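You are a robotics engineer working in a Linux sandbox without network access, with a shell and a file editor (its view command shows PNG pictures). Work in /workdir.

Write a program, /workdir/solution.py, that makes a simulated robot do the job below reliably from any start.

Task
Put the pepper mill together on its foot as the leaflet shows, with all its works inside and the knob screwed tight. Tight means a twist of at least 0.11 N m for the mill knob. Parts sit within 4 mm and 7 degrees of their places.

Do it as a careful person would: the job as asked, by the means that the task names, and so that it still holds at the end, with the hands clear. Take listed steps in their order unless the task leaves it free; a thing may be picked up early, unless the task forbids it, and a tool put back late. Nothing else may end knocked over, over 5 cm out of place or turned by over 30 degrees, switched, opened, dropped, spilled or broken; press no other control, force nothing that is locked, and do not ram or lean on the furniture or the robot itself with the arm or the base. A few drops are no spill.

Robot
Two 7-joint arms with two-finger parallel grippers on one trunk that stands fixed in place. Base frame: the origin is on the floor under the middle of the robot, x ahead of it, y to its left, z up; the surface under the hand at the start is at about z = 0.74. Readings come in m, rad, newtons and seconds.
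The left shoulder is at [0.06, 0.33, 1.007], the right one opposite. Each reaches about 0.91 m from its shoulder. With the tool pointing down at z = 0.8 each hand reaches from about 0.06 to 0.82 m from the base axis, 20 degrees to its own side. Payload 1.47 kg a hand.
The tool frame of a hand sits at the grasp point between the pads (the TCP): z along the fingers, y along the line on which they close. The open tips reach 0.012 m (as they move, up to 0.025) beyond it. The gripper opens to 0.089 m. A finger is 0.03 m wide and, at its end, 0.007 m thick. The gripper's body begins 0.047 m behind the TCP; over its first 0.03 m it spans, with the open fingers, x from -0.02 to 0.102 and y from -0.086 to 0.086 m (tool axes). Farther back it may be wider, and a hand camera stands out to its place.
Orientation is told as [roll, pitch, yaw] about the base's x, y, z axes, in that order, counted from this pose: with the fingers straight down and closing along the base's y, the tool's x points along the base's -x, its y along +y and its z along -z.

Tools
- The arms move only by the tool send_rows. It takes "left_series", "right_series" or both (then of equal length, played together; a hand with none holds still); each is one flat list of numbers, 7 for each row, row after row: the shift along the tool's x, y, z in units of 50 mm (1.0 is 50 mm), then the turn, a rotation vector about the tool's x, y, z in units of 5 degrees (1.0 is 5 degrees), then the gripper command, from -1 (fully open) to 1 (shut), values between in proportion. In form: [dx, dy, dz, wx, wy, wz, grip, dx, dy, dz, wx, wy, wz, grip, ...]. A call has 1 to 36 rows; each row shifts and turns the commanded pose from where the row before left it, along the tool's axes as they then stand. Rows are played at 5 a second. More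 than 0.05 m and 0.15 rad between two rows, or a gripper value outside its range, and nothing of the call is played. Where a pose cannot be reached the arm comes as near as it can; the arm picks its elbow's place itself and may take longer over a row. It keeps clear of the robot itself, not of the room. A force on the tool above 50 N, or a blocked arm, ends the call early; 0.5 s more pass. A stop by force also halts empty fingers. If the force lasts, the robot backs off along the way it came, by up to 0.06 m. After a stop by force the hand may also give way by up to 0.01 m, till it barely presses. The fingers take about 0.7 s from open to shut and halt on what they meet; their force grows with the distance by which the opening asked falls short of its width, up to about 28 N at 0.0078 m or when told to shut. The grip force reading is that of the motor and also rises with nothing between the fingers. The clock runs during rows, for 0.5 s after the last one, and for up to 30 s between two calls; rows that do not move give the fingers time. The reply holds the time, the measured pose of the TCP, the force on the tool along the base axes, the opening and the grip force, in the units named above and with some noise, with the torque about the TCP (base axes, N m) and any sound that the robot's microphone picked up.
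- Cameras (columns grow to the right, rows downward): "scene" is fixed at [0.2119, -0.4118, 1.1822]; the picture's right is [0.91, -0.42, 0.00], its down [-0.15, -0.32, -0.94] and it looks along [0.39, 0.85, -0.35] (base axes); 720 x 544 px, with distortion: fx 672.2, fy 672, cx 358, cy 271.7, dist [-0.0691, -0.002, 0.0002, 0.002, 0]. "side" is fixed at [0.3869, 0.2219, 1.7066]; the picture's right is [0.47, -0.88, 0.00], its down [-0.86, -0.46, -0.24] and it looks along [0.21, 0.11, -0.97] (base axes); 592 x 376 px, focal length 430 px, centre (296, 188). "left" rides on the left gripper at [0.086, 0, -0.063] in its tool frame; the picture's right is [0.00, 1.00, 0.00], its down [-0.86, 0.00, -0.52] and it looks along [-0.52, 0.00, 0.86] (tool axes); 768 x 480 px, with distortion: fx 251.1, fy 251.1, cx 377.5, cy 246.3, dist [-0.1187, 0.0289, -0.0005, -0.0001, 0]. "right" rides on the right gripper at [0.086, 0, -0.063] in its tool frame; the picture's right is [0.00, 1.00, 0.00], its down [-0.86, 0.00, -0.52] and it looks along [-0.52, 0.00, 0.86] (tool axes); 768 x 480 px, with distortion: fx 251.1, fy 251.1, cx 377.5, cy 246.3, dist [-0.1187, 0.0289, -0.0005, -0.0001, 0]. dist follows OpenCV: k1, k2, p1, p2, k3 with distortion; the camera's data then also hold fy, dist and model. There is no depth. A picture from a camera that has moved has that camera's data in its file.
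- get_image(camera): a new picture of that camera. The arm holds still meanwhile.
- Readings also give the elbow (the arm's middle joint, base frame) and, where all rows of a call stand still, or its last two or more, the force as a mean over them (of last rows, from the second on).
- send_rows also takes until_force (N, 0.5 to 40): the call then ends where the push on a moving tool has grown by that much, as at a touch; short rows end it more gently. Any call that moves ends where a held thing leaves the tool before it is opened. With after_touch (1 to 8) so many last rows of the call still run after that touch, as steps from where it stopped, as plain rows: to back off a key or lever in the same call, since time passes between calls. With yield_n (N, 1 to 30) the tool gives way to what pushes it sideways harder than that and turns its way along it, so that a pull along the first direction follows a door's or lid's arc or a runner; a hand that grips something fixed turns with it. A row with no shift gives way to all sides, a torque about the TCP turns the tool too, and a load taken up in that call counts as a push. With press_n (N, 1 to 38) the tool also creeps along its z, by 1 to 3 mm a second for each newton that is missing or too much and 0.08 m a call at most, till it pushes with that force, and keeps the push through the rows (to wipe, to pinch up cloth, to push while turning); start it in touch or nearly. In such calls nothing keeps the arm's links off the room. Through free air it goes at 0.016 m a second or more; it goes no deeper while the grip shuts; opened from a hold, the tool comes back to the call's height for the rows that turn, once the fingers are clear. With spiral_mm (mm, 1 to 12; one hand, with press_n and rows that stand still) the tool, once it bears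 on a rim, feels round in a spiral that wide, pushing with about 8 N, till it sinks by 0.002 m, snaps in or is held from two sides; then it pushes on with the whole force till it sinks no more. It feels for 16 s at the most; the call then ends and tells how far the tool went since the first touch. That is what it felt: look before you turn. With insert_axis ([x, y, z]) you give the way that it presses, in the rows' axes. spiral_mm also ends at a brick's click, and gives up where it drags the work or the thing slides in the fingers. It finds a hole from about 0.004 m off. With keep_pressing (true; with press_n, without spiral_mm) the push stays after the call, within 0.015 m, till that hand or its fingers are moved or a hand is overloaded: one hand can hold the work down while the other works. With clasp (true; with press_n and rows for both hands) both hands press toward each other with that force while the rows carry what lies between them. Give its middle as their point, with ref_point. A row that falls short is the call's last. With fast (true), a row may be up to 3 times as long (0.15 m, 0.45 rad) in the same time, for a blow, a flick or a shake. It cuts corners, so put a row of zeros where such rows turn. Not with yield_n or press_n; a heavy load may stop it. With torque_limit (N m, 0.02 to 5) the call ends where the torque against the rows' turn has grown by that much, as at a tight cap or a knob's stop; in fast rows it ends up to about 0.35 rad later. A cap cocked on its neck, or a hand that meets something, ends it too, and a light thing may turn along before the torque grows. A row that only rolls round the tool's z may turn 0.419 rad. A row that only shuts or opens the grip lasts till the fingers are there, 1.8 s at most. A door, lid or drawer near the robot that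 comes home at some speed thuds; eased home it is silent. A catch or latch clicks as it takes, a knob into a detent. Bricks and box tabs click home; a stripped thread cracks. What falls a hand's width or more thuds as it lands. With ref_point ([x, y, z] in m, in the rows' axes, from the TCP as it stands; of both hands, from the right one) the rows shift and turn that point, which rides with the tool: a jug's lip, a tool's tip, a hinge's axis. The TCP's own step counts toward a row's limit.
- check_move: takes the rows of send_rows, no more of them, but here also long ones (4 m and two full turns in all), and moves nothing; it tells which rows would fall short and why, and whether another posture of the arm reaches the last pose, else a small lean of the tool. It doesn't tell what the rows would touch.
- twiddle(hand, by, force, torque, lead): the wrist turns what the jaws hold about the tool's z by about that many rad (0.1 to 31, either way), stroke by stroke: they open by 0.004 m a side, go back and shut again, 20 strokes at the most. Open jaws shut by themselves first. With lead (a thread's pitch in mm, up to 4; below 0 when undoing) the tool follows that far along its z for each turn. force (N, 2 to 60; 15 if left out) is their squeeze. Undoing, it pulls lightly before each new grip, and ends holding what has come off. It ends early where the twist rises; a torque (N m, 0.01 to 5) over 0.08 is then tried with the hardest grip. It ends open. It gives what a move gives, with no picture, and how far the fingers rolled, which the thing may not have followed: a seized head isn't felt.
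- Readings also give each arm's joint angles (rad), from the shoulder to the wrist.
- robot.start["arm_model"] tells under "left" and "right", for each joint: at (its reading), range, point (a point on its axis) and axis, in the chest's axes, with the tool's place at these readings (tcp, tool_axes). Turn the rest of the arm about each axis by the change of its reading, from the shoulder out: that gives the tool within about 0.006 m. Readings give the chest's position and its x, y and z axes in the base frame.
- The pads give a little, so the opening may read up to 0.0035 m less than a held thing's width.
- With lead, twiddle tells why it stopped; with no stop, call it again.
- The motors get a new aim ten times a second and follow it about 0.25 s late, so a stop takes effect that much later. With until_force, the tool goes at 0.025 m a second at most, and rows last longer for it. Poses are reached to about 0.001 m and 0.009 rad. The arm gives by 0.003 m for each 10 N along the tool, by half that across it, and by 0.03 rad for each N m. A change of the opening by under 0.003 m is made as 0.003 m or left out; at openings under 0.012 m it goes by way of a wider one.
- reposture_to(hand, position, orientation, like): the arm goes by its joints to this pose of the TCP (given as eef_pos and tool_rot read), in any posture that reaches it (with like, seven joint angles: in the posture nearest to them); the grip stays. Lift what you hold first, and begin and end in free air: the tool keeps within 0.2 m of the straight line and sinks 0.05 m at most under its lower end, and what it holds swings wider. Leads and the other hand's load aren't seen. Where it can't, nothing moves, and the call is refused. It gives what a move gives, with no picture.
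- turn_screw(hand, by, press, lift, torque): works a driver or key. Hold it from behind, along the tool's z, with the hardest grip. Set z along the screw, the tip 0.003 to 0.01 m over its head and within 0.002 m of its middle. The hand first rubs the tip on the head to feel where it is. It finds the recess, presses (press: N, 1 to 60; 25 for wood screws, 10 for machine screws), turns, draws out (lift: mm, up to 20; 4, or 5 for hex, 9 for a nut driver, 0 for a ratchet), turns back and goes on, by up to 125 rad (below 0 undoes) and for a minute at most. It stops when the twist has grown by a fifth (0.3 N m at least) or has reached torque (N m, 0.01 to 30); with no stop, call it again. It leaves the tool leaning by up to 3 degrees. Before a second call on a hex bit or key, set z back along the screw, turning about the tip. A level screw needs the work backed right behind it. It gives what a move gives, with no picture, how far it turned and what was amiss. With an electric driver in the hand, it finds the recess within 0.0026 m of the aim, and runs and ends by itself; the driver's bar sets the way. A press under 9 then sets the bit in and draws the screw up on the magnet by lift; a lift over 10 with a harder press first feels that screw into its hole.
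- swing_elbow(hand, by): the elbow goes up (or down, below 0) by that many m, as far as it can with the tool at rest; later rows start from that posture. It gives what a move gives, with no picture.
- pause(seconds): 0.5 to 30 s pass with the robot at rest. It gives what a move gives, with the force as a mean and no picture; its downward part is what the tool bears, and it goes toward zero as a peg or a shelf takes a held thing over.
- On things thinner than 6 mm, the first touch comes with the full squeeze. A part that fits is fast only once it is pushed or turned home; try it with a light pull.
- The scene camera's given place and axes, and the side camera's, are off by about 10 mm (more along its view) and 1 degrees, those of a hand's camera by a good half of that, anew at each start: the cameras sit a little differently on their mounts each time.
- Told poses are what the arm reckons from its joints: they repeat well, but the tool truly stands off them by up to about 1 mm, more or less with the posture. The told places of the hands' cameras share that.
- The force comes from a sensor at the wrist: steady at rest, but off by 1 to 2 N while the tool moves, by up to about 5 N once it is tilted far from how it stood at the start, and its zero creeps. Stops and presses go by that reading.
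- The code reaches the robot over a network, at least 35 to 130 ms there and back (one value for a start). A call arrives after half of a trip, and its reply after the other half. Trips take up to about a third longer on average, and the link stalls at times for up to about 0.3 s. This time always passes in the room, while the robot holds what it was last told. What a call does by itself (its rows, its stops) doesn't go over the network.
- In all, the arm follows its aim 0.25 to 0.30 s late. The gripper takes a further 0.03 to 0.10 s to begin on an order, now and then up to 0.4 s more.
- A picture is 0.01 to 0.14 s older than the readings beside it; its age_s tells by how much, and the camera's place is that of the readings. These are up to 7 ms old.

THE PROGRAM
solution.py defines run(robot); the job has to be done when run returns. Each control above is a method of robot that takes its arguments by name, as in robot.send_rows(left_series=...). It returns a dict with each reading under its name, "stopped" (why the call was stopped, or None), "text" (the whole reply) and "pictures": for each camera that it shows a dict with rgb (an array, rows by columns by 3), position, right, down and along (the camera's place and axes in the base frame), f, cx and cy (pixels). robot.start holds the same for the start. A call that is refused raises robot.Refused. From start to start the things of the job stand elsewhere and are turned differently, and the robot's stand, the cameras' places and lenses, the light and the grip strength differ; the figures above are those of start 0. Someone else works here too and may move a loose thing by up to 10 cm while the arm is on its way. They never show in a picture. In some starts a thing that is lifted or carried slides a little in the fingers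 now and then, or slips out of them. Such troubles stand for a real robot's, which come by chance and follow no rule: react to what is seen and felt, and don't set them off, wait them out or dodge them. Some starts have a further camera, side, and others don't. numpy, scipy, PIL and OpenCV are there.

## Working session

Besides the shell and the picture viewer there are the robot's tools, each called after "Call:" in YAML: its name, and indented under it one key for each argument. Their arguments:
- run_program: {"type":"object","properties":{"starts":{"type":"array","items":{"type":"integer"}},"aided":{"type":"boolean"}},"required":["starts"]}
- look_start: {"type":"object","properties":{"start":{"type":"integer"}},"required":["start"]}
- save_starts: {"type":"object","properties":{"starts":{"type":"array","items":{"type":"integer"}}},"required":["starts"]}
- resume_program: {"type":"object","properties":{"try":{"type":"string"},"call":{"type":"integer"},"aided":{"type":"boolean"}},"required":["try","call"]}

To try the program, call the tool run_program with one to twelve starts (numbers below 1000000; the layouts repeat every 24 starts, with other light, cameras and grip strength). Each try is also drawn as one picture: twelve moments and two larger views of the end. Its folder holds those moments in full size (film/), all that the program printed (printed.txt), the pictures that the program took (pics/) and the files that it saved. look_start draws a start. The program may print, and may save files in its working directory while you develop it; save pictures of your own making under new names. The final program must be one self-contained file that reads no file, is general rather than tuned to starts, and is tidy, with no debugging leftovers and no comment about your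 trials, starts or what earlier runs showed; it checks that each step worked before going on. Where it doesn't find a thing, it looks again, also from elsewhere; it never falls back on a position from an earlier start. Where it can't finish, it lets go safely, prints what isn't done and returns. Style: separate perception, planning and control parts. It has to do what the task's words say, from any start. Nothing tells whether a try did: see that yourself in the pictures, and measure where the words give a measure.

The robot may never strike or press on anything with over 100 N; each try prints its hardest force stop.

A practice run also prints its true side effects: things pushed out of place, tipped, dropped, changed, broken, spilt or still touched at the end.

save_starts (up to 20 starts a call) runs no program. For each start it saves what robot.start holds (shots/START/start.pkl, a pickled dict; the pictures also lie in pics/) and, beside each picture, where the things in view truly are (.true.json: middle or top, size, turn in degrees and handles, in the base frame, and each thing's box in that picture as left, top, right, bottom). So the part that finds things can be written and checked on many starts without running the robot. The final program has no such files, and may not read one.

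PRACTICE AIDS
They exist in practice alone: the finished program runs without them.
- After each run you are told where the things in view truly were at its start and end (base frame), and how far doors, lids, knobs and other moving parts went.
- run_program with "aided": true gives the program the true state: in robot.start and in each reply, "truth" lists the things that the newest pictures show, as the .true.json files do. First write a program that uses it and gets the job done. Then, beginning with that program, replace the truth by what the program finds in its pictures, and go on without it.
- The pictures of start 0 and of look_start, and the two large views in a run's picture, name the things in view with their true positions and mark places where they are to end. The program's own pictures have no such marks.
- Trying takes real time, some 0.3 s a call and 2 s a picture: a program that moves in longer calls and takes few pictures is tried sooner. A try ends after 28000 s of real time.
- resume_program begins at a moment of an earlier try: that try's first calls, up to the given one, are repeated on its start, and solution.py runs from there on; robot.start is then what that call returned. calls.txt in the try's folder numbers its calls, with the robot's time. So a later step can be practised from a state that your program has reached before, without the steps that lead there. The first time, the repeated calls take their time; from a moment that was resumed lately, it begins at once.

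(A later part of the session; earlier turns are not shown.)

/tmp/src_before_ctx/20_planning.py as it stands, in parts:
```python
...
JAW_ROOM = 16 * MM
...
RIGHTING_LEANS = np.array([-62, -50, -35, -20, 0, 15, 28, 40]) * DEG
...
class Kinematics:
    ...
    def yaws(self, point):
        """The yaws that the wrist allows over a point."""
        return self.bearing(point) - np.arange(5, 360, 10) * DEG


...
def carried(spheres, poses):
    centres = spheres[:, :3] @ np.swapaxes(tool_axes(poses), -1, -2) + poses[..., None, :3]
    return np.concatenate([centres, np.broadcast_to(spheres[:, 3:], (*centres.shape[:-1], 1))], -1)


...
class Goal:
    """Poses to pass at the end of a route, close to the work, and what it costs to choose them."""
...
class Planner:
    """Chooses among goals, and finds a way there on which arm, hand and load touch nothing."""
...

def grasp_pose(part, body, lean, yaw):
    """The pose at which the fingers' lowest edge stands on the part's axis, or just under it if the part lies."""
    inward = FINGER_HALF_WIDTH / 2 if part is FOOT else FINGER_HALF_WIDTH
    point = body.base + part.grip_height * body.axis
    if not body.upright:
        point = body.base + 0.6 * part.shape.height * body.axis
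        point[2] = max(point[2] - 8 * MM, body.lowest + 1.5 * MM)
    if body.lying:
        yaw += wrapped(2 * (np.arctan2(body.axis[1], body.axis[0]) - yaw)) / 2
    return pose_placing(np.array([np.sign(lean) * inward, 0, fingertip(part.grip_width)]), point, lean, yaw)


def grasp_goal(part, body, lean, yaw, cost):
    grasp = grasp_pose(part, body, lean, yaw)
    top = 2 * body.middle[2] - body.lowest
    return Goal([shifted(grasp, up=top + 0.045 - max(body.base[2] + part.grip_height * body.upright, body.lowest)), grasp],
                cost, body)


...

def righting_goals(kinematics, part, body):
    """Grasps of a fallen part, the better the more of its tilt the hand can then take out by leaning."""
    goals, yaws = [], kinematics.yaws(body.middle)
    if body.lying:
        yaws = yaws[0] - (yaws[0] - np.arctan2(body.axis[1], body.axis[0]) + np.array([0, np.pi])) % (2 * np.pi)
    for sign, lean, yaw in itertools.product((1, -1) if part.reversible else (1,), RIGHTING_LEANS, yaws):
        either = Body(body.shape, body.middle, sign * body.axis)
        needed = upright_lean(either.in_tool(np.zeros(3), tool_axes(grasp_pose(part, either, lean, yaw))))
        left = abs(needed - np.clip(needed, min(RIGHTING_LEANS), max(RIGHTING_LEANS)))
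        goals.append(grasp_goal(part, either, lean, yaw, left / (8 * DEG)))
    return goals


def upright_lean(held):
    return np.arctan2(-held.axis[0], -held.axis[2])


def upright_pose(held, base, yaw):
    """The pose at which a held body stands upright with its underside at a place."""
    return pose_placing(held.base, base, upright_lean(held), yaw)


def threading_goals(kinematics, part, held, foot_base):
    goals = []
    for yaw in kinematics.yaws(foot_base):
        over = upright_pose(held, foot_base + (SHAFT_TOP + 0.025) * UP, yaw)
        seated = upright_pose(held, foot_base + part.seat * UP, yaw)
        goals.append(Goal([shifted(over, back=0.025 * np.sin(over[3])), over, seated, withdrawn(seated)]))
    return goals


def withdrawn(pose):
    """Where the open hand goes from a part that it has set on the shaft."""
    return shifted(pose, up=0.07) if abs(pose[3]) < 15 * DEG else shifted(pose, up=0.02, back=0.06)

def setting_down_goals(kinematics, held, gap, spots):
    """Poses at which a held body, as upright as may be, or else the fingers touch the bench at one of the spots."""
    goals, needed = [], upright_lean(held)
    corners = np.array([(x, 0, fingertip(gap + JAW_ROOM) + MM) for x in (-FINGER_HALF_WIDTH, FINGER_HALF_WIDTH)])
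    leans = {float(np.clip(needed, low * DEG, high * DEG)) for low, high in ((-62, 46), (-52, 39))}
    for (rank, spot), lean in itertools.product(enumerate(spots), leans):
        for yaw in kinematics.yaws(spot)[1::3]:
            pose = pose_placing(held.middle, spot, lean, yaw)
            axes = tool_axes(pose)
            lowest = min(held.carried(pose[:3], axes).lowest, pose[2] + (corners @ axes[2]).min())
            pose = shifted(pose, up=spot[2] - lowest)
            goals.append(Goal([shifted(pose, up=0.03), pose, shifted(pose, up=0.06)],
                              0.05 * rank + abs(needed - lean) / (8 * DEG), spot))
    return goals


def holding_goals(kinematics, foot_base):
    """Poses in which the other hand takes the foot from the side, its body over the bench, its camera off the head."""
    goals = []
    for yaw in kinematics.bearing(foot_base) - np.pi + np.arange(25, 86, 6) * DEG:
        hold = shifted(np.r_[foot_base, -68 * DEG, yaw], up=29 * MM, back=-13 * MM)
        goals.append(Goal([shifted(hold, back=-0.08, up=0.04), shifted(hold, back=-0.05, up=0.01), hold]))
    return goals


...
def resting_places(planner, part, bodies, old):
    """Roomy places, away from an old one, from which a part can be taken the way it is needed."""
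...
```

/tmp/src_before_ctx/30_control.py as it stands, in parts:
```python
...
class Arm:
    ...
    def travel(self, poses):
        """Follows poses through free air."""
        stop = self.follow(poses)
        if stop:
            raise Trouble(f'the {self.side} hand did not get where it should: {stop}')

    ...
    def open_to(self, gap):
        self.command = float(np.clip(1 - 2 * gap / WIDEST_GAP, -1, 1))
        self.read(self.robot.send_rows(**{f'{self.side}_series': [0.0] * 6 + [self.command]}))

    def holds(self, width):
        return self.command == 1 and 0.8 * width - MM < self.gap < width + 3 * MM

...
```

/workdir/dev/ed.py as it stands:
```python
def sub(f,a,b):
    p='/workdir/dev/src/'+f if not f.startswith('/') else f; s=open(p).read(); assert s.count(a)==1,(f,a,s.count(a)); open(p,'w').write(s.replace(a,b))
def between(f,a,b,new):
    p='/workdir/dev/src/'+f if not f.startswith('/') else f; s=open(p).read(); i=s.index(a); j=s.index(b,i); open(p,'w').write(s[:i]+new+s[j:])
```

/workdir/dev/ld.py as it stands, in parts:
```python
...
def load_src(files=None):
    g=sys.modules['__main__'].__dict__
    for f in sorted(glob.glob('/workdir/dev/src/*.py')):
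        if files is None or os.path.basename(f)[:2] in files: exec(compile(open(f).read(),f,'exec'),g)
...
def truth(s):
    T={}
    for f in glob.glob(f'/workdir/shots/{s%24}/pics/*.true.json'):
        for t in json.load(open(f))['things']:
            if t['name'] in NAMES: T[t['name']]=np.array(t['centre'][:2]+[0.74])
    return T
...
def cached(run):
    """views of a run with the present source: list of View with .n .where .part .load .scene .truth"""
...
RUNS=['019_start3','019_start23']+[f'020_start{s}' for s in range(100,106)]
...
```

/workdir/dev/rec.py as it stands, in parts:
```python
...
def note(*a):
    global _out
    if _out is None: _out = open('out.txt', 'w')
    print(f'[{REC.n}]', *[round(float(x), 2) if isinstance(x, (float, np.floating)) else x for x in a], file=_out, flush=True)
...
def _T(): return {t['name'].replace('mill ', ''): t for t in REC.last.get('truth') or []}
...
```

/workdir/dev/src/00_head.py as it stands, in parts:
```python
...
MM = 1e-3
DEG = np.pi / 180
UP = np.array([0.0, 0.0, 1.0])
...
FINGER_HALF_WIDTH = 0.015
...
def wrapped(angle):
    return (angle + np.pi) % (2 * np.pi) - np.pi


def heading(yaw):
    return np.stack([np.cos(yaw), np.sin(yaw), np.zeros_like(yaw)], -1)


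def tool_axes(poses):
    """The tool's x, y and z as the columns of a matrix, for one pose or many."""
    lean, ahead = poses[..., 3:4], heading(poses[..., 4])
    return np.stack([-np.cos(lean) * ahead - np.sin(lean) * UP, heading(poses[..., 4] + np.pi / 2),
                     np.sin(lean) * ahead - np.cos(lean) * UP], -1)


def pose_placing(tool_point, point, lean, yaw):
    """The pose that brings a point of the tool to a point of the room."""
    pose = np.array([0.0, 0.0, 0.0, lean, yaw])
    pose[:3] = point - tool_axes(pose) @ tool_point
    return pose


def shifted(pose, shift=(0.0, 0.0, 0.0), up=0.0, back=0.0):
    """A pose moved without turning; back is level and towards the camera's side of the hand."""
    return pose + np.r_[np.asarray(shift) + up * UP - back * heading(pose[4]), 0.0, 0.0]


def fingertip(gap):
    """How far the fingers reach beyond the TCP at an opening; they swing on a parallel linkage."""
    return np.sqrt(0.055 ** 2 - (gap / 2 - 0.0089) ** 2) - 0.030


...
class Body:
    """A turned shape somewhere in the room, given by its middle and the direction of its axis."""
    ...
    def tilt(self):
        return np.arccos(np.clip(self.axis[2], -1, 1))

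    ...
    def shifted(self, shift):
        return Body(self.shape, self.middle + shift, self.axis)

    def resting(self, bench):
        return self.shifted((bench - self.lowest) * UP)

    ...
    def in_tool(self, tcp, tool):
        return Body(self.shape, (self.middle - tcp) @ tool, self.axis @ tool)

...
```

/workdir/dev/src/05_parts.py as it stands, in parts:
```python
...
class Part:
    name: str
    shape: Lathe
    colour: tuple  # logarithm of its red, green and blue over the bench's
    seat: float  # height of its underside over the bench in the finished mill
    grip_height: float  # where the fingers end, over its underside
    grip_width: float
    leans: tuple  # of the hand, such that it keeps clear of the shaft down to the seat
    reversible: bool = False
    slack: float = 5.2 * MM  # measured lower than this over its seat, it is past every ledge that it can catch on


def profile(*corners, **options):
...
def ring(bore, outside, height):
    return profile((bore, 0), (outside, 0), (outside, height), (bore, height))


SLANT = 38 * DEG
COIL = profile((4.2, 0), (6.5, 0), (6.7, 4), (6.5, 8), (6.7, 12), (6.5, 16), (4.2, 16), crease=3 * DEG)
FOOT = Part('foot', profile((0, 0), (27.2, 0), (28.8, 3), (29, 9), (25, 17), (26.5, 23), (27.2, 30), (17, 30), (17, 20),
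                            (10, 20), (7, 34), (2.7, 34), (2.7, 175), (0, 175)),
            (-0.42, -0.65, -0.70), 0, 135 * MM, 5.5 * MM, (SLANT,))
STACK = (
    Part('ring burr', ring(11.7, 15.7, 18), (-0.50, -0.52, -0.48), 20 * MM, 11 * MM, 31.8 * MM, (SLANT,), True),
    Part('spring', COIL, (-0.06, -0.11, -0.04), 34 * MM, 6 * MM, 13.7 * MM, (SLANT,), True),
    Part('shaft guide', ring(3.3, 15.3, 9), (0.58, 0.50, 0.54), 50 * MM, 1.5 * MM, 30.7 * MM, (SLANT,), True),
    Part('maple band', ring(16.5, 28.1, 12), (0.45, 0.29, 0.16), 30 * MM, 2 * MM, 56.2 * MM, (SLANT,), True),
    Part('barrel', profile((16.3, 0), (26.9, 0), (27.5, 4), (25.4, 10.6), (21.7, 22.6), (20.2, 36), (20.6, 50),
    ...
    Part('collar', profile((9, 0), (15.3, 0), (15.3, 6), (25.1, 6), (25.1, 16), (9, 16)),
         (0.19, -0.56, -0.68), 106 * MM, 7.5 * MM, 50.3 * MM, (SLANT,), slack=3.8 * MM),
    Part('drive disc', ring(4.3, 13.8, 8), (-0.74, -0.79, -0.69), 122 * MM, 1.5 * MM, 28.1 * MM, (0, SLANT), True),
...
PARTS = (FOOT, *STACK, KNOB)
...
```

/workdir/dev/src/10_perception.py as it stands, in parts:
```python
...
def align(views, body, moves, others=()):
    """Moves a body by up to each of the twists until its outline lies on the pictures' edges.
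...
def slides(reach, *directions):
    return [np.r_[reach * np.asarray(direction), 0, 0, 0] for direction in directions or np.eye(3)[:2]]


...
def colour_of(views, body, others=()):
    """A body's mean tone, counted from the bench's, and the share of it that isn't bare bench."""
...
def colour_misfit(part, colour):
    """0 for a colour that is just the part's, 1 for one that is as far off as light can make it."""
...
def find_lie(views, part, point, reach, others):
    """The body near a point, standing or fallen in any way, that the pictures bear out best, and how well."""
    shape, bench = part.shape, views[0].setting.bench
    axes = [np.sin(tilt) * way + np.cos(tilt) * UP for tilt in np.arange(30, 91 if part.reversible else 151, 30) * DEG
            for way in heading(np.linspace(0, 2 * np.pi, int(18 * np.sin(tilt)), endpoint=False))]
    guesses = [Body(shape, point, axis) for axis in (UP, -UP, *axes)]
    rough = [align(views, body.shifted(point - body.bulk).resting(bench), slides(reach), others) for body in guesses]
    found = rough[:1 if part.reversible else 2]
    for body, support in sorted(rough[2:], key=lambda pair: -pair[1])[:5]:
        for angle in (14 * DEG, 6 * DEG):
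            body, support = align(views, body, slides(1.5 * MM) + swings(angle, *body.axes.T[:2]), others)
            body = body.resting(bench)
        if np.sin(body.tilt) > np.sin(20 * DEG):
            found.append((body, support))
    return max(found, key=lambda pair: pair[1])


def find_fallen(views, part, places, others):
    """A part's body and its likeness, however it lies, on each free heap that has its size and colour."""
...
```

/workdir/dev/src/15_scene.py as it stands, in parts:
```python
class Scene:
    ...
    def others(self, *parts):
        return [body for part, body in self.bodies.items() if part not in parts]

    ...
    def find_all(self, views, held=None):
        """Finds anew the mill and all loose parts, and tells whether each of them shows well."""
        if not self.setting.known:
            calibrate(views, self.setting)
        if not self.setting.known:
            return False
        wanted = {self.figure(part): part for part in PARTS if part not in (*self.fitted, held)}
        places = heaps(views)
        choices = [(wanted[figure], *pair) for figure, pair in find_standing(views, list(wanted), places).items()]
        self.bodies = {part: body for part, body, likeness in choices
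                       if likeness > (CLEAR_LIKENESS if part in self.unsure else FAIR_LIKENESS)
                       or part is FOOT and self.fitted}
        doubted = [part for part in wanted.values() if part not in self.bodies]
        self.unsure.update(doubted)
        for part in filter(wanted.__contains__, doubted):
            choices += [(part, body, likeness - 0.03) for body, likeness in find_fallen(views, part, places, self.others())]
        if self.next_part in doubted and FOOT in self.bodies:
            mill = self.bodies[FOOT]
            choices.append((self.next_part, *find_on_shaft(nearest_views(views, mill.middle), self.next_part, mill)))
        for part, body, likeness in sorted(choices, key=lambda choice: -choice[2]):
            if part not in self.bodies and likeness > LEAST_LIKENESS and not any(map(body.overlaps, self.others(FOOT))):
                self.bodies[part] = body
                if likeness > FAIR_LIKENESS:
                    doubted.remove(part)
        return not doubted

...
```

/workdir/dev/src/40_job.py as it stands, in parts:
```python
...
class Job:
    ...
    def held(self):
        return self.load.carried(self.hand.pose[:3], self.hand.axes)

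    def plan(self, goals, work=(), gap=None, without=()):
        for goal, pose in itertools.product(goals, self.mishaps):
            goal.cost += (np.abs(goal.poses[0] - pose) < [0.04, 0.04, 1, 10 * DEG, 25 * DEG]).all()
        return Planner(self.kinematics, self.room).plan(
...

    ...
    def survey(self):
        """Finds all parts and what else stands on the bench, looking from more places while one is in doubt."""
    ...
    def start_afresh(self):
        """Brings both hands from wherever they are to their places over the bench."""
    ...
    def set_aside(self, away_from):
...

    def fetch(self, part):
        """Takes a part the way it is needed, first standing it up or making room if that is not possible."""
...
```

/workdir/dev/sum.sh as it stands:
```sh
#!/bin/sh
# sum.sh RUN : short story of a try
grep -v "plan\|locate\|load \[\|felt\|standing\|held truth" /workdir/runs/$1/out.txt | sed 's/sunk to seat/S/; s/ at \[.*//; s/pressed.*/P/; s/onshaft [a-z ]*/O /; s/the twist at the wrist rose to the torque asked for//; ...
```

View /tmp/a.png

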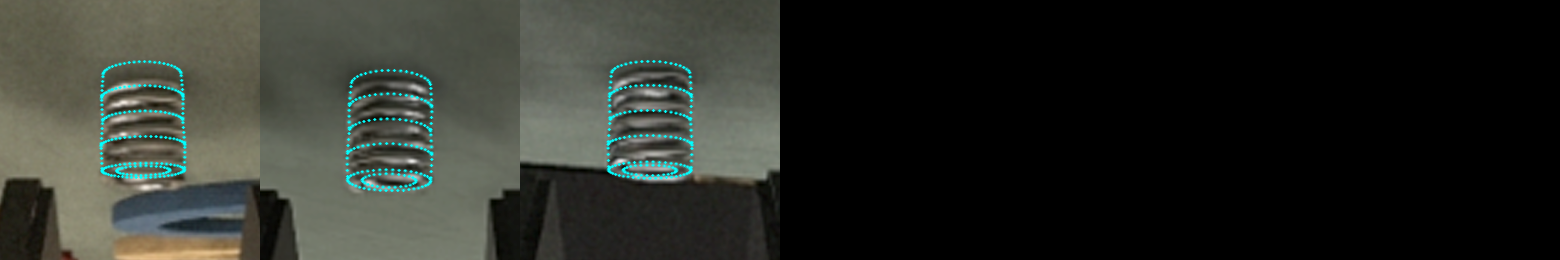

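```bash
cd /workdir && cat > dev/t_spring2.py <<'EOF'
import sys; sys.path.insert(0,'/workdir/dev')
from ld import *
load_src()
SP=STACK[1]; P=[]
for run in RUNS+['021_start105','021_start106','021_start107']:
    V=[v for v in cached(run) if v.where=='take' and SP in v.truth and np.linalg.norm((v.truth[SP]-v.tcp)[:2])<0.018 and v.gap>0.025]
    P+=[(a,b) for a,b in zip(V,V[1:]) if b.n-a.n<=4]
for name,sh in (('coil',COIL),('6.2',ring(4.2,6.2,16)),('6.5',ring(4.2,6.5,16)),('6.8',ring(4.2,6.8,16))):
    rng=np.random.default_rng(0); E=[];L=[]
    for a,c in P*3:
        t=a.truth[SP].copy(); t[2]=a.setting.bench+8*MM
        b=Body(sh,t+np.r_[rng.normal(0,1.5*MM,2),0]); o=a.scene.others(SP); e=[]
        for W in ([a],[a,c]):
            b,_=align(W,b.resting(a.setting.bench),slides(12*MM),o); b,s=align(W,b,slides(4*MM)+slides(2*MM,UP),o); d=(b.middle-a.truth[SP])*1e3; e+=[d@heading(np.arctan2(-a.tool[0,1],a.tool[1,1])),d[2],s]
        E.append(e)
    E=np.array(E); print(name,len(E),'mean',E.mean(0),'sd',E.std(0),'min',E.min(0),'max',E.max(0))
EOF
python3 dev/t_spring2.py
```

```text
coil 33 mean [ 0.1  -0.89  0.5   1.37 -1.24  0.5 ] sd [1.22 0.73 0.06 2.69 0.87 0.04] min [-2.01 -2.12  0.4  -1.12 -2.77  0.4 ] max [ 2.88  0.2   0.61 10.53  0.01  0.55]
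6.2 33 mean [ 0.   -0.81  0.56  0.35 -0.93  0.51] sd [1.09 0.64 0.06 1.23 0.66 0.05] min [-2.12 -1.82  0.43 -2.26 -2.2   0.39] max [1.76 0.37 0.66 2.   0.2  0.59]
6.5 33 mean [ 0.15 -0.87  0.52  0.99 -1.33  0.5 ] sd [1.15 0.75 0.04 1.6  0.98 0.04] min [-1.91 -2.58  0.44 -2.03 -2.75  0.4 ] max [2.26 0.12 0.61 4.19 0.2  0.53]
6.8 33 mean [ 0.23 -0.89  0.49  1.28 -1.41  0.46] sd [1.21 0.73 0.04 1.48 0.97 0.03] min [-1.68 -2.02  0.41 -1.58 -2.84  0.39] max [2.38 0.14 0.54 4.35 0.15 0.5 ]
```

```bash
cd /workdir && cat > /tmp/e3.py <<'EOF'
import sys,re; sys.path.insert(0,'/workdir/dev')
from ed import *
f='05_parts.py'
sub(f,"COIL, (-0.06, -0.11, -0.04), 34 * MM, 6 * MM, 13.7 * MM, (SLANT,), True),","ring(4.2, 6.2, 16), (-0.06, -0.11, -0.04), 34 * MM, 6 * MM, 13.7 * MM, (SLANT,), True, ribbed=COIL),")
sub(f,"catch on\n","catch on\n    ribbed: Lathe = None  # its shape with the lines that tell which way it lies, where the outline does not\n")
f='10_perception.py'
sub(f,"shape, bench = part.shape, views[0].setting.bench\n    axes","shape, bench = part.ribbed or part.shape, views[0].setting.bench\n    axes")
sub(f,'''            found.append((body, support))
    return max(found, key=lambda pair: pair[1])
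''','''            found.append((body, support))
    body, support = max(found, key=lambda pair: pair[1])
    return Body(part.shape, body.middle, body.axis), support
''')
sub('15_scene.py','''        for part in filter(wanted.__contains__, doubted):
            choices += [(part, body, likeness - 0.03) for body, likeness in find_fallen(views, part, places, self.others())]
''','''        choices += [(part, body, likeness - 0.03) for part in doubted if part is not FOOT or not self.fitted
                    for body, likeness in find_fallen(views, part, places, self.others())]
''')
EOF
python3 /tmp/e3.py && cat > dev/exp_drop.py <<'EOF'


def run(robot):
    job = Job(robot); rng = np.random.default_rng(int(abs(robot.start['left_eef_pos'][0]) * 1e4) + SEED); PD = {p.name: p for p in PARTS}
    def again():
        job.start_afresh(); job.survey()
        if job.part: job.set_aside(job.held()); job.survey()
    def get(part):
        for _ in range(5):
            try:
                job.fetch(part); return True
            except Trouble as t:
                job.mishaps.append(job.hand.aim)
                try: again()
                except Trouble: pass
    again()
    for name in DROPS:
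        part = PD[name]
        if not get(part): continue
        note('take DROP', name)
        try:
            hand = job.hand
            spots = resting_places(Planner(job.kinematics, job.room), part, job.scene.others(), job.held())
            goals = [Goal([np.r_[s + rng.uniform(0.06, 0.12) * UP, rng.choice([-55, -40, -30]) * DEG, y]], rng.random() * 3) for s in spots for y in job.kinematics.yaws(s)[::3]]
            hand.travel(job.plan(goals).route)
            hand.open_to(hand.gap + 0.02); job.part = job.load = None
            robot.pause(seconds=2)
        except Trouble: pass
        again()
        ok = get(part)
        note('take RESULT', name, ok, _T().get(name, {}).get('tilt'))
        if ok:
            try: job.set_aside(job.held())
            except Trouble: again()
EOF
sh dev/exp.sh dev/exp_drop.py "SEED=0;DROPS=['barrel','collar','knob']"
```

```text
(no output)
```

Call:
run_program:
  starts: [110,111]
  aided: true

```text
start 110: the program ran to its end; ended at 733 s after 323 calls; force stops 0; side effects: none; picture: runs/023_start110/film.png
truly, at the start (base frame, m): mill foot middle [0.615, 0.088, 0.827], turned -44.0 degrees; ring burr middle [0.517, 0.49, 0.749], turned 127.0 degrees; mill spring middle [0.748, 0.375, 0.748], turned 35.0 degrees; shaft guide middle [0.716, 0.191, 0.744], turned 121.0 degrees; maple band middle [0.602, 0.436, 0.746], turned 60.0 degrees; mill barrel middle [0.543, -0.023, 0.775], turned 97.0 degrees; mill collar middle [0.715, 0.267, 0.748], turned -111.0 degrees; drive disc middle [0.73, 0.084, 0.744], turned -171.0 degrees; mill head middle [0.552, 0.226, 0.759], turned -71.0 degrees; brass spacer middle [0.591, 0.316, 0.744], turned -90.0 degrees; mill knob middle [0.678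, 0.508, 0.75], turned -6.0 degrees; cork collar middle [0.58, -0.118, 0.744], turned -90.0 degrees; clamp knob middle [0.555, -0.21, 0.749], turned -90.0 degrees; clamp knob middle [0.555, -0.276, 0.749], turned -90.0 degrees; rim pad middle [0.73, -0.128, 0.744], turned -90.0 degrees
truly, at the end (base frame, m): mill foot middle [0.615, 0.088, 0.827], turned -44.0 degrees; ring burr middle [0.517, 0.49, 0.749], turned 127.0 degrees; mill spring middle [0.748, 0.375, 0.748], turned 35.0 degrees; shaft guide middle [0.716, 0.191, 0.744], turned 121.0 degrees; maple band middle [0.602, 0.436, 0.746], turned 60.0 degrees; mill barrel middle [0.595, 0.547, 0.775], turned -91.0 degrees; mill collar middle [0.675, 0.344, 0.748], turned 142.0 degrees; drive disc middle [0.73, 0.084, 0.744], turned -171.0 degrees; mill head middle [0.552, 0.226, 0.759], turned -71.0 degrees; brass spacer middle [0.591, 0.316, 0.744], turned -90.0 degrees; mill knob middle [0.512, 0.116, 0.75], turned -8.0 degrees; cork collar middle [0.58, -0.118, 0.744], turned -90.0 degrees; clamp knob middle [0.555, -0.21, 0.749], turned -90.0 degrees; rim pad middle [0.73, -0.128, 0.744], turned -90.0 degrees; pepper mill leaflet middle [0.852, 0.277, 0.887], turned -94.0 degrees; clamp knob middle [0.555, -0.276, 0.749], turned -90.0 degrees
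truly, parts that move: gift box inner wall turns from 90 (shut) to 0 (open) degrees: 0 at the start, 0 to 0 on the way, 0 at the end; gift box wall top turns from 90 (shut) to 0 (open) degrees: -0 at the start, -0 to -0 on the way, -0 at the end; gift box left front ear turns from 90 (shut) to 0 (open) degrees: -0 at the start, -0 to -0 on the way, -0 at the end

start 111: the program ran to its end; ended at 1042 s after 459 calls; force stops 0; side effects: none; picture: runs/023_start111/film.png
truly, at the start (base frame, m): mill foot middle [0.752, 0.231, 0.827], turned -83.0 degrees; ring burr middle [0.531, 0.288, 0.749], turned -13.0 degrees; mill spring middle [0.515, 0.029, 0.748], turned -137.0 degrees; shaft guide middle [0.676, 0.287, 0.744], turned 119.0 degrees; maple band middle [0.62, 0.508, 0.746], turned 52.0 degrees; mill barrel middle [0.729, 0.094, 0.775], turned 126.0 degrees; mill collar middle [0.557, 0.372, 0.748], turned 27.0 degrees; drive disc middle [0.583, 0.193, 0.744], turned 164.0 degrees; mill head middle [0.749, 0.528, 0.759], turned -71.0 degrees; brass spacer middle [0.641, 0.201, 0.744], turned -45.0 degrees; mill knob middle [0.629, 0.385, 0.75], turned -40.0 degrees; cork collar middle [0.58, -0.118, 0.744], turned -90.0 degrees; tea light holder middle [0.61, 0.667, 0.749], turned -90.0 degrees; clamp knob middle [0.555, -0.21, 0.749], turned -90.0 degrees; rim pad middle [0.73, -0.128, 0.744], turned -90.0 degrees; clamp knob middle [0.555, -0.276, 0.749], turned -90.0 degrees
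truly, at the end (base frame, m): mill foot middle [0.752, 0.231, 0.827], turned -83.0 degrees; ring burr middle [0.531, 0.288, 0.749], turned -13.0 degrees; mill spring middle [0.515, 0.029, 0.748], turned -137.0 degrees; shaft guide middle [0.676, 0.287, 0.744], turned 119.0 degrees; maple band middle [0.62, 0.508, 0.746], turned 52.0 degrees; mill barrel middle [0.608, 0.044, 0.775], turned -178.0 degrees; mill collar middle [0.536, 0.43, 0.748], turned 94.0 degrees; drive disc middle [0.583, 0.193, 0.744], turned 164.0 degrees; mill head middle [0.749, 0.528, 0.759], turned -71.0 degrees; brass spacer middle [0.641, 0.201, 0.744], turned -45.0 degrees; mill knob middle [0.519, 0.523, 0.75], turned -109.0 degrees; tea light holder middle [0.61, 0.667, 0.749], turned -90.0 degrees; tea light holder middle [0.72, 0.667, 0.749], turned -90.0 degrees; gift box inner wall middle [0.665, 0.76, 0.741], turned to 0.0 degrees (shut 90.0, open 0.0); gift box left front ear middle [0.554, 0.813, 0.741], turned to -0.0 degrees (shut 90.0, open 0.0); gift box wall top middle [0.665, 0.787, 0.741], turned to -0.0 degrees (shut 90.0, open 0.0)
truly, parts that move: gift box inner wall turns from 90 (shut) to 0 (open) degrees: 0 at the start, 0 to 0 on the way, 0 at the end; gift box wall top turns from 90 (shut) to 0 (open) degrees: -0 at the start, -0 to -0 on the way, -0 at the end; gift box left front ear turns from 90 (shut) to 0 (open) degrees: -0 at the start, -0 to -0 on the way, -0 at the end; gift box front wall turns from 90 (shut) to 0 (open) degrees: -0 at the start, -0 to -0 on the way, -0 at the end
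```

```bash
cd /workdir && for r in 023_start110 023_start111; do sh dev/sum.sh $r; done
```

```text
[16] survey 7 True fitted 0 missing [] []
[16] take barrel
[26] take DROP barrel
[48] survey 7 True fitted 0 missing [] [('barrel', ([544., 127., 766.]), 93, [0.544, 0.126, 0.766], 93)] LIE barrel 4 [545. 127. 767.] 94 0.55 truth [0.544, 0.126, 0.766] 93
[56] take barrel set_down barrel
[85] survey 7 True fitted 0 missing [] [('barrel', ([668., 355., 775.]), 0, [0.668, 0.354, 0.775], 0)] LIE barrel 4 [668. 355. 775.] 0 0.62 truth [0.668, 0.354, 0.775] 0
[93] take barrel
[103] take RESULT barrel True 0 set_down barrel
[108] take collar
[118] take DROP collar
[139] survey 7 True fitted 0 missing [] [('barrel', ([595., 548., 775.]), 0, [0.595, 0.547, 0.775], 0), ('collar', ([682., 259., 748.]), 0, [0.682, 0.258, 0.748], 0)] LIE collar 4 [682. 259. 748.] 0 0.59 truth [0.682, 0.258, 0.748] 0
[148] take collar
[158] take RESULT collar True 1 set_down collar
[163] take knob
[173] take DROP knob
[194] survey 7 True fitted 0 missing [] [('barrel', ([595., 548., 775.]), 0, [0.595, 0.547, 0.775], 0), ('collar', ([675., 345., 748.]), 0, [0.675, 0.344, 0.748], 0), ('knob', ([674., 276., 752.]), 88, [0.675, 0.274, 0.751], 90)] LIE knob 4 [675. 275. 752.] 92 0.42 truth [0.675, 0.274, 0.751] 90
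[203] take knob
[206] TROUBLE the knob is not where it was
[224] survey 7 True fitted 0 missing [] [('barrel', ([595., 548., 775.]), 0, [0.595, 0.547, 0.775], 0), ('collar', ([675., 345., 748.]), 0, [0.675, 0.344, 0.748], 0), ('knob', ([674., 276., 752.]), 88, [0.675, 0.274, 0.751], 90)] LIE knob 4 [675. 275. 752.] 92 0.41 truth [0.675, 0.274, 0.751] 90
[233] take knob set_down knob
[262] survey 7 True fitted 0 missing [] [('barrel', ([595., 548., 775.]), 0, [0.595, 0.547, 0.775], 0), ('collar', ([675., 345., 748.]), 0, [0.675, 0.344, 0.748], 0), ('knob', ([500., 110., 752.]), 87, [0.499, 0.111, 0.751], 90)] LIE knob 4 [498. 111. 751.] 89 0.43 truth [0.499, 0.111, 0.751] 90
[270] take knob set_down knob
[300] survey 7 True fitted 0 missing [] [('barrel', ([595., 548., 775.]), 0, [0.595, 0.547, 0.775], 0), ('collar', ([675., 345., 748.]), 0, [0.675, 0.344, 0.748], 0), ('knob', ([512., 21., 750.]), 0, [0.512, 0.02, 0.75], 0)] LIE knob 4 [512. 21. 750.] 0 0.43 truth [0.512, 0.02, 0.75] 0
[308] take knob
[318] take RESULT knob True 0 set_down knob cpu 99.1 calls 323

[16] survey 7 True fitted 0 missing [] []
[16] take barrel
[26] take DROP barrel
[47] survey 7 True fitted 0 missing [] [('barrel', ([620., 52., 769.]), 99, [0.62, 0.053, 0.766], 93)] LIE barrel 4 [620. 53. 766.] 94 0.6 truth [0.62, 0.053, 0.766] 93
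[55] take barrel set_down barrel
[84] survey 7 True fitted 0 missing [] [('barrel', ([553., 105., 775.]), 0, [0.554, 0.105, 0.775], 0)] LIE barrel 4 [553. 105. 775.] 0 0.65 truth [0.554, 0.105, 0.775] 0
[92] take barrel
[102] take RESULT barrel True 0 set_down barrel
[107] take collar
[117] take DROP collar
[138] survey 7 True fitted 0 missing [] [('barrel', ([608., 44., 775.]), 0, [0.608, 0.044, 0.775], 0), ('collar', ([545., 475., 765.]), 89, [0.545, 0.476, 0.766], 90)] LIE collar 4 [546. 476. 765.] 90 0.52 truth [0.545, 0.476, 0.766] 90
[146] take collar set_down collar
[175] survey 7 True fitted 0 missing [] [('barrel', ([608., 44., 775.]), 0, [0.608, 0.044, 0.775], 0), ('collar', ([540., 584., 748.]), 0, [0.54, 0.585, 0.748], 0)] LIE collar 4 [541. 584. 748.] 0 0.58 truth [0.54, 0.585, 0.748] 0
[183] take collar
[193] take RESULT collar True 1 set_down collar
[198] take knob
[208] take DROP knob
[229] survey 7 True fitted 0 missing [] [('barrel', ([608., 44., 775.]), 0, [0.608, 0.044, 0.775], 0), ('collar', ([536., 429., 748.]), 0, [0.536, 0.43, 0.748], 0), ('knob', ([520., 593., 751.]), 89, [0.519, 0.594, 0.751], 90)] LIE knob 4 [520. 593. 752.] 25 0.38 truth [0.519, 0.594, 0.751] 90
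[237] take knob set_down knob
[266] survey 7 True fitted 0 missing [] [('barrel', ([607., 44., 775.]), 0, [0.608, 0.044, 0.775], 0), ('collar', ([536., 429., 748.]), 0, [0.536, 0.43, 0.748], 0), ('knob', ([642., 393., 753.]), 28, [0.642, 0.392, 0.751], 90)] LIE knob 4 [642. 392. 751.] 91 0.45 truth [0.642, 0.392, 0.751] 90
[274] take knob set_down knob
[305] survey 7 True fitted 0 missing [] [('barrel', ([608., 44., 775.]), 0, [0.608, 0.044, 0.775], 0), ('collar', ([536., 429., 748.]), 0, [0.536, 0.43, 0.748], 0), ('knob', ([527., 538., 750.]), 0, [0.526, 0.539, 0.75], 180)] LIE knob 4 [527. 538. 750.] 180 0.51 truth [0.526, 0.539, 0.75] 180
[313] take knob set_down knob
[344] survey 7 True fitted 0 missing [] [('barrel', ([608., 44., 775.]), 0, [0.608, 0.044, 0.775], 0), ('collar', ([536., 429., 748.]), 0, [0.536, 0.43, 0.748], 0), ('knob', ([538., 606., 750.]), 180, [0.538, 0.607, 0.75], 180)] LIE knob 4 [538. 606. 750.] 180 0.5 truth [0.538, 0.607, 0.75] 180
[352] take knob set_down knob
[382] survey 7 True fitted 0 missing [] [('barrel', ([608., 44., 775.]), 0, [0.608, 0.044, 0.775], 0), ('collar', ([536., 429., 748.]), 0, [0.536, 0.43, 0.748], 0), ('knob', ([525., 521., 751.]), 89, [0.525, 0.522, 0.751], 90)] LIE knob 4 [525. 522. 751.] 91 0.44 truth [0.525, 0.522, 0.751] 90
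[390] take knob set_down knob
[420] survey 7 False fitted 0 missing ['knob'] [('barrel', ([608., 44., 775.]), 0, [0.608, 0.044, 0.775], 0), ('collar', ([536., 429., 748.]), 0, [0.536, 0.43, 0.748], 0)]
[434] survey 14 True fitted 0 missing [] [('barrel', ([608., 44., 775.]), 0, [0.608, 0.044, 0.775], 0), ('collar', ([536., 429., 748.]), 0, [0.536, 0.43, 0.748], 0), ('knob', ([525., 607., 750.]), 0, [0.524, 0.607, 0.75], 0)] LIE knob 4 [524. 607. 750.] 0 0.42 truth [0.524, 0.607, 0.75] 0
[443] take knob
[454] take RESULT knob True 0 set_down knob cpu 151.12 calls 459
```

```bash
cd /workdir && sed -n '/^\[203\]/,/^\[300\]/p' runs/023_start110/out.txt | grep -v "standing\|survey" | cut -c1-200; echo; sed -n '/^\[237\]/,/^\[420\]/p' runs/023_start111/out.txt | grep -v "standing\|survey" | cut -c1-200; cat dev/story.py
```

```text
[203]   LIE knob 4 [675. 275. 752.] 92 0.42 truth [0.675, 0.274, 0.751] 90
[203]   plan (2.2, array([ 670.3,  270.1,  827.2,   15. , -133.5]), 15)
[203] take knob
[206] TROUBLE the knob is not where it was
[224]   plan (0.8, array([ 674.2,  275.7,  812.6,    0. , -320. ]), 11)
[226]   plan (0.8, array([ 674.2,  275.7,  812.6,    0. , -230. ]), 16)
[228]   plan (1.8, array([ 674.2,  275.7,  812.6,  -38. , -140. ]), 36)
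[231]   plan (1.0, array([674.2, 275.7, 812.6,   0. , -50. ]), 18)
[233]   LIE knob 4 [675. 275. 752.] 92 0.41 truth [0.675, 0.274, 0.751] 90
[233]   plan (3.1, array([ 670.5,  270.4,  827.3,   15. , -133.1]), 15)
[233] take knob
[236]   locate knob [674.8 274.1] by [ 0.1 -0.7 -0.1] like 0.42
[239]   locate knob [674.7 273.8] by [-0.1 -0.3 -0. ] like 0.55
[243]   load [11.2  0.8 17.5] gap 21.6
[243] set_down knob
[243]   plan (2.2, array([ 498.4,  112.5,  795.5,  -62. , -129.1]), 22)
[246]   felt left [ 499.   111.8  765.2  -62.1 -129.2] short 3.67 F [-0.5  1.   1.1]
[262]   plan (0.8, array([ 499.9,  109.7,  812.8,    0. , -341.6]), 13)
[264]   plan (0.8, array([ 499.9,  109.7,  812.8,    0. , -251.6]), 16)
[266]   plan (1.0, array([ 499.9,  109.7,  812.8,    0. , -161.6]), 22)
[268]   plan (0.8, array([499.9, 109.7, 812.8,   0. , -71.6]), 16)
[270]   LIE knob 4 [498. 111. 751.] 89 0.43 truth [0.499, 0.111, 0.751] 90
[270]   plan (0.2, array([ 490.7,  103. ,  827. ,  -50. , -132.7]), 14)
[270] take knob
[273]   locate knob [498.2 111.3] by [-0.3 -0.2 -0.2] like 0.6
[276]   locate knob [498.3 110.8] by [ 0.1 -0.5 -0.2] like 0.58
[280]   load [-8.2  0.6 20.8] gap 21.6
[280] set_down knob
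[280]   plan (0.4, array([507.8,  39.1, 799.4,  39.4, -79.4]), 38)
[284]   felt left [508.3  39.4 769.5  39.4 -79.5] short 4.14 F [ 0.   0.3 -0.1]

[237]   LIE knob 4 [520. 593. 752.] 25 0.38 truth [0.519, 0.594, 0.751] 90
[237]   plan (0.2, array([520.4, 593.2, 837.3,   0. , -10.8]), 2)
[237] take knob
[240]   locate knob [518.1 592.9] by [-1.5 -0.5  0. ] like 0.42
[243]   locate knob [518.1 592.9] by [ 0.1 -0.  -0. ] like 0.39
[247]   load [ 0.7 -1.1 19.1] gap 24.3
[247] set_down knob
[247]   plan (0.2, array([648.3, 399.4, 799. ,  25.1, -69. ]), 14)
[250]   felt left [648.2 399.2 770.   25.1 -68.9] short 5.0 F [0.2 0.1 0. ]
[266]   plan (0.8, array([ 642.1,  392.8,  815.1,    0. , -308.8]), 15)
[268]   plan (0.8, array([ 642.1,  392.8,  815.1,    0. , -218.8]), 16)
[270]   plan (0.8, array([ 642.1,  392.8,  815.1,    0. , -128.8]), 16)
[272]   plan (0.8, array([642.1, 392.8, 815.1,   0. , -38.8]), 16)
[274]   LIE knob 4 [642. 392. 751.] 91 0.45 truth [0.642, 0.392, 0.751] 90
[274]   plan (0.7, array([ 642. ,  392. ,  828. ,   28. , -304.5]), 47)
[274] take knob
[278]   locate knob [642.7 392.9] by [ 0.4  0.6 -0.2] like 0.41
[281]   locate knob [642.8 393.1] by [ 0.2  0.3 -0.2] like 0.45
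[285]   load [ 9.6  0.5 19.4] gap 21.6
[285] set_down knob
[285]   plan (0.3, array([ 503.7,  588.2,  795.2,  -62. , -227.1]), 23)
[288]   felt left [ 503.3  587.8  765.7  -62.1 -227.2] short 4.55 F [ 0.1  0.2 -0.1]
[305]   plan (1.1, array([ 526.9,  537.6,  809.6,    0. , -291. ]), 29)
[307]   plan (0.9, array([ 526.9,  537.6,  809.6,    0. , -201. ]), 16)
[309]   plan (0.8, array([ 526.9,  537.6,  809.6,    0. , -111. ]), 16)
[311]   plan (0.9, array([526.9, 537.6, 809.6,   0. , -21. ]), 16)
[313]   LIE knob 4 [527. 538. 750.] 180 0.51 truth [0.526, 0.539, 0.75] 180
[313]   plan (9.9, array([522.5, 539.9, 815.4,  40. , -21. ]), 7)
[313] take knob
[316]   locate knob [528.5 537.8] by [ 1.8 -0.4 -0.3] like 0.57
[319]   locate knob [528.2 537.9] by [-0.3  0.1  0.2] like 0.52
[323]   load [10.5  0.3 18.8] gap 21.9
[323] set_down knob
[323]   plan (10.5, array([ 508.4,  634.9,  795.1,  -62. , -223. ]), 59)
[327]   felt left [ 508.6  635.3  766.1  -61.9 -223. ] short 4.94 F [-0.1  0.2 -0.1]
[344]   plan (2.2, array([ 538.3,  606. ,  809.6,    0. , -285. ]), 32)
[346]   plan (2.1, array([ 538.3,  606. ,  809.6,    0. , -195. ]), 16)
[348]   plan (0.9, array([ 538.3,  606. ,  809.6,    0. , -105. ]), 16)
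[350]   plan (1.0, array([538.3, 606. , 809.6,   0. , -15. ]), 16)
[352]   LIE knob 4 [538. 606. 750.] 180 0.5 truth [0.538, 0.607, 0.75] 180
[352]   plan (9.9, array([533.9, 606.8, 815.4,  40. ,  -5. ]), 8)
[352] take knob
[355]   locate knob [540.  606.5] by [ 1.6  0.1 -0.3] like 0.58
[358]   locate knob [539.9 606.5] by [-0.1 -0.   0.1] like 0.53
[362]   load [ 9.8  0.4 19. ] gap 21.9
[362] set_down knob
[362]   plan (10.3, array([ 504.4,  532.5,  795.1,  -62. , -202.3]), 41)
[366]   felt left [ 504.5  532.6  765.   -62.  -202.2] short 3.84 F [ 0.1 -0.1 -0.3]
[382]   plan (1.7, array([ 525.5,  521. ,  812.2,    0. , -272.7]), 28)
[384]   plan (1.2, array([ 525.5,  521. ,  812.2,    0. , -202.7]), 13)
[386]   plan (1.3, array([ 525.5,  521. ,  812.2,    0. , -112.7]), 16)
[388]   plan (1.3, array([525.5, 521. , 812.2,   0. , -22.7]), 16)
[390]   LIE knob 4 [525. 522. 751.] 91 0.44 truth [0.525, 0.522, 0.751] 90
[390]   plan (0.9, array([ 525.7,  521.5,  828. ,   28. , -199.6]), 49)
[390] take knob
[394]   locate knob [524.5 521.7] by [-0.8  0.1 -0.3] like 0.63
[397]   locate knob [524.5 521.9] by [0.  0.1 0.1] like 0.6
[401]   load [ 9.4 -1.1 19.1] gap 21.9
[401] set_down knob
[401]   plan (0.4, array([ 503.8,  601.1,  795.1,  -62. , -164.1]), 17)
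[404]   felt left [ 504.3  601.1  765.   -62.  -164.3] short 3.85 F [ 0.1  0.3 -0.3]
import sys; sys.path.insert(0,'/workdir/dev')
from ld import *
run,name,a,b=sys.argv[1],sys.argv[2],int(sys.argv[3]),int(sys.argv[4])
C=calls(run,False)
for i in range(a,min(b+1,len(C))):
    n,kw,r=C[i]
    if isinstance(r,str): print(i,r[:100]); continue
    T=[t for t in r.get('truth') or [] if name in t['name'] and 'clamp' not in t['name'] and 'cork' not in t['name']]
    if n=='get_image': print(i,'   img',[(t['centre'],t['tilt']) for t in T])
    else:
        extra=[l for l in r['text'].split('\n') if not l.startswith(('left','right','chest','t:'))]
        print(i,'%.1f'%r['t'],np.array(r['left_eef_pos'])*1e3,'gap %.1f'%(r['left_finger_gap']*1e3),np.array(r['left_contact_force']),str(extra)[:110] if extra else '')
```

```bash
cd /workdir && cat > /tmp/e4.py <<'EOF'
import sys,re; sys.path.insert(0,'/workdir/dev')
from ed import *
f='20_planning.py'
between(f,'def grasp_pose','def grasp_goal(','''def grasp_pose(part, body, lean, yaw):
    """The pose at which the fingers' lowest corner stands on the axis of an upright part.

    A fallen part is taken as near to their other corner as may be, since that one is the lowest when it is stood up.
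    """
    point, inward = body.base + part.grip_height * body.axis, FINGER_HALF_WIDTH / (2 if part is FOOT else 1)
    depth = fingertip(part.grip_width)
    if not body.upright:
        point, overlap = body.base + (part.girth or part.shape.height / 2) * body.axis, 0.15 * part.grip_width / 2
        room = point[2] - body.lowest - 1.5 * MM - overlap * np.cos(lean)
        inward, depth = FINGER_HALF_WIDTH - np.clip(room / max(abs(np.sin(lean)), 0.01), 0, 22 * MM), depth - overlap
    if body.lying:
        yaw += wrapped(2 * (np.arctan2(body.axis[1], body.axis[0]) - yaw)) / 2
    return pose_placing(np.array([np.sign(lean) * inward, 0, depth]), point, lean, yaw)


''')
between(f,'def righting_goals','def upright_lean','''def righting_goals(kinematics, part, body):
    """Grasps of a fallen part, the better the more upright and the more gently the hand can then set it down."""
    goals, yaws = [], kinematics.yaws(body.middle)
    if body.lying:
        yaws = yaws[0] - (yaws[0] - np.arctan2(body.axis[1], body.axis[0]) + np.array([0, np.pi])) % (2 * np.pi)
    for sign, lean, yaw in itertools.product((1, -1) if part.reversible else (1,), RIGHTING_LEANS, yaws):
        either = Body(body.shape, body.middle, sign * body.axis)
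        grasp = grasp_pose(part, either, lean, yaw)
        held = either.in_tool(grasp[:3], tool_axes(grasp))
        standing_lean = np.clip(upright_lean(held), min(RIGHTING_LEANS), max(RIGHTING_LEANS))
        goals.append(grasp_goal(part, either, lean, yaw, roughness(held, part.grip_width, standing_lean)))
    return goals


def depths(held, gap, lean):
    """How far a held body and how far the fingers reach down under the TCP."""
    axes = tool_axes(np.array([0, 0, 0, lean, 0]))
    return (-held.carried(np.zeros(3), axes).lowest,
            FINGER_HALF_WIDTH * abs(np.sin(lean)) + (fingertip(gap + JAW_ROOM) + MM) * np.cos(lean))


def roughness(held, gap, lean):
    """The cost of letting go of a body on the bench at a lean: it may be tilted, and the fingers may touch first."""
    body, fingers = depths(held, gap, lean)
    return abs(upright_lean(held) - lean) / (8 * DEG) + max(fingers - body, 0) / (4 * MM)


''')
between(f,'    goals, needed = [], upright_lean(held)','def holding_goals','''    goals = []
    leans = {float(np.clip(upright_lean(held), low * DEG, high * DEG)) for low, high in ((-62, 46), (-52, 39))}
    for (rank, spot), lean in itertools.product(enumerate(spots), leans):
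        height, cost = spot[2] + max(depths(held, gap, lean)), 0.05 * rank + roughness(held, gap, lean)
        for yaw in kinematics.yaws(spot)[1::3]:
            pose = np.r_[pose_placing(held.middle, spot, lean, yaw)[:2], height, lean, yaw]
            goals.append(Goal([shifted(pose, up=0.03), pose, shifted(pose, up=0.06)], cost, spot))
    return goals


''')
f='05_parts.py'
sub(f,"    ribbed: Lathe","    girth: float = None  # where along its axis it is taken when it has fallen, if not in the middle\n    ribbed: Lathe")
sub(f,"slack=3.8 * MM)","slack=3.8 * MM, girth=11 * MM)")
sub(f,"135 * MM, 5.5 * MM, (SLANT,))","135 * MM, 5.5 * MM, (SLANT,), girth=55 * MM)")
sub('30_control.py',"< self.gap < width + 3 * MM","< self.gap < 1.15 * width + 2 * MM")
EOF
python3 /tmp/e4.py && sh dev/build.sh && for r in 023_start110 023_start111; do python3 dev/fastviews.py $r; done; cat dev/fastviews.py; cat > dev/t_pres.py <<'EOF'
import sys; sys.path.insert(0,'/workdir/dev')
from ld import *
load_src()
from collections import defaultdict; R=defaultdict(list); rng=np.random.default_rng(0)
def meas(v,p,b,o):
    b,_=align([v],b.resting(v.setting.bench),slides(12*MM),o); b,s=align([v],b,slides(4*MM)+slides(2*MM,UP),o); c,f=colour_of([v],b,o); return s,f,colour_misfit(p,c)
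for run in RUNS+['021_start105','021_start106','021_start107']:
    last={}
    for v in cached(run):
        if v.where!='take': continue
        for p,t in v.truth.items():
            if p in v.scene.bodies and np.linalg.norm((t-v.tcp)[:2])<0.018 and v.gap>p.grip_width+0.008 and v.tilt[p]<3 and abs(t[2]-0.74-p.shape.height/2)<0.004:
                first=v.n-last.get(p,-9)>4; last[p]=v.n
                if not first: continue
                o=v.scene.others(p); R[p.name,1].append(meas(v,p,Body(p.shape,t),o))
                for side in (-1,1):
                    q=t+side*v.tool[:,1]*(2*p.shape.radius+0.016)
                    if all(np.hypot(*(q-b.middle)[:2])>b.shape.radius+p.shape.radius+0.012 for b in o): R[p.name,0].append(meas(v,p,Body(p.shape,q),o))
for (k,pr),x in sorted(R.items()):
    x=np.array(x); print(f'{k:14s}',pr,len(x),'support',np.percentile(x[:,0],[0,50,100]),'filled',np.percentile(x[:,1],[0,50,100]),'misfit',np.percentile(x[:,2],[0,50,100]),'prod',np.percentile(x[:,0]*x[:,1],[0,50,100]))
EOF
python3 dev/t_pres.py
```

```text
023_start110 112
023_start111 163
"""fastviews.py RUN... : caches all left views of runs without replaying them (.n .truth .tilt only)"""
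import sys; sys.path.insert(0,'/workdir/dev')
from ld import *
load_src()
for run in sys.argv[1:]:
    C=calls(run); st=Setting(); W={}; V=[]; last=C[0][2]; known={}
    for i,(n,kw,r) in enumerate(C):
        if not isinstance(r,dict): continue
        if 'left_eef_pos' in r and n!='get_image': last=r
        if n=='get_image':
            pic=r['pictures']['left']; R=Rotation.from_euler('xyz',last['left_tool_rot']).as_matrix()@TOOL_DOWN
            tcp=np.array(pic['position'])-R@CAMERA_PLACE
            known.update({t['name'].replace('mill ',''):(np.array(t['centre']),t.get('tilt')) for t in r.get('truth') or [] if 'centre' in t})
            W[i]=dict(where='',pic=pic,tcp=tcp,tool=R,gap=last['left_finger_gap'],offset=tcp-last['left_eef_pos'],part=None,load=None,fitted=[],bodies={},truth=dict(known))
            if len(V)<7: V.append(View(pic,st,tcp,R,last['left_finger_gap']))
    calibrate(V,st)
    pickle.dump(((st.mount,st.bench,st.tint),W),open(f'/tmp/views_{run}.pkl','wb')); print(run,len(W))
barrel         0 18 support [0.05 0.11 0.22] filled [0.01 0.2  1.  ] misfit [ 7.1  14.87 19.23] prod [0.   0.02 0.11]
barrel         1 11 support [0.6  0.68 0.71] filled [1. 1. 1.] misfit [0.25 0.35 0.47] prod [0.6  0.68 0.71]
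brass spacer   0 20 support [0.05 0.13 0.25] filled [0.   0.06 1.  ] misfit [12.5  14.97 15.76] prod [0.   0.01 0.25]
brass spacer   1 10 support [0.66 0.75 0.79] filled [0.98 1.   1.  ] misfit [0.11 1.37 2.17] prod [0.66 0.75 0.78]
collar         0 18 support [0.05 0.13 0.21] filled [0.01 0.12 1.  ] misfit [ 3.97 19.56 20.99] prod [0.   0.02 0.15]
collar         1 12 support [0.51 0.62 0.74] filled [1. 1. 1.] misfit [0.08 0.47 1.03] prod [0.51 0.62 0.74]
drive disc     0 20 support [0.02 0.1  0.18] filled [0.   0.02 0.74] misfit [1.88 3.21 4.35] prod [0.   0.   0.12]
drive disc     1 11 support [0.69 0.77 0.86] filled [0.99 1.   1.  ] misfit [0.05 0.78 2.02] prod [0.69 0.77 0.86]
foot           0 16 support [0.04 0.06 0.15] filled [0.03 0.11 0.82] misfit [1.55 7.14 9.7 ] prod [0.   0.01 0.12]
foot           1 10 support [0.6  0.71 0.76] filled [0.91 0.94 0.98] misfit [0.   0.12 0.52] prod [0.56 0.67 0.74]
head           0 24 support [0.03 0.08 0.19] filled [0.   0.01 0.43] misfit [ 3.38 10.89 11.88] prod [0.   0.   0.03]
head           1 12 support [0.71 0.78 0.84] filled [1. 1. 1.] misfit [0.03 0.15 0.31] prod [0.71 0.78 0.84]
knob           0 34 support [0.   0.07 0.18] filled [0.   0.   0.56] misfit [0.15 0.42 1.98] prod [0.  0.  0.1]
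knob           1 17 support [0.36 0.51 0.65] filled [0.69 0.77 0.97] misfit [0.06 0.33 1.  ] prod [0.27 0.38 0.56]
maple band     0 19 support [0.05 0.08 0.24] filled [0.   0.02 0.79] misfit [ 6.3   6.82 16.09] prod [0.   0.   0.19]
maple band     1 13 support [0.5  0.58 0.64] filled [1. 1. 1.] misfit [0.24 0.61 1.06] prod [0.5  0.58 0.64]
ring burr      0 27 support [0.05 0.12 0.19] filled [0.   0.05 0.35] misfit [0.91 1.79 8.49] prod [0.   0.01 0.06]
ring burr      1 14 support [0.53 0.68 0.81] filled [0.36 0.47 0.55] misfit [0.29 0.56 0.65] prod [0.22 0.31 0.38]
shaft guide    0 21 support [0.02 0.12 0.18] filled [0.   0.02 0.62] misfit [1.52 2.81 5.04] prod [0.   0.   0.11]
shaft guide    1 13 support [0.67 0.75 0.84] filled [0.92 1.   1.  ] misfit [0.13 0.3  0.57] prod [0.67 0.74 0.84]
spring         0 24 support [0.04 0.16 0.24] filled [0.   0.18 0.76] misfit [0.27 0.94 3.91] prod [0.   0.03 0.16]
spring         1 12 support [0.43 0.57 0.66] filled [0.98 1.   1.  ] misfit [0.2  0.31 0.54] prod [0.42 0.57 0.66]
```

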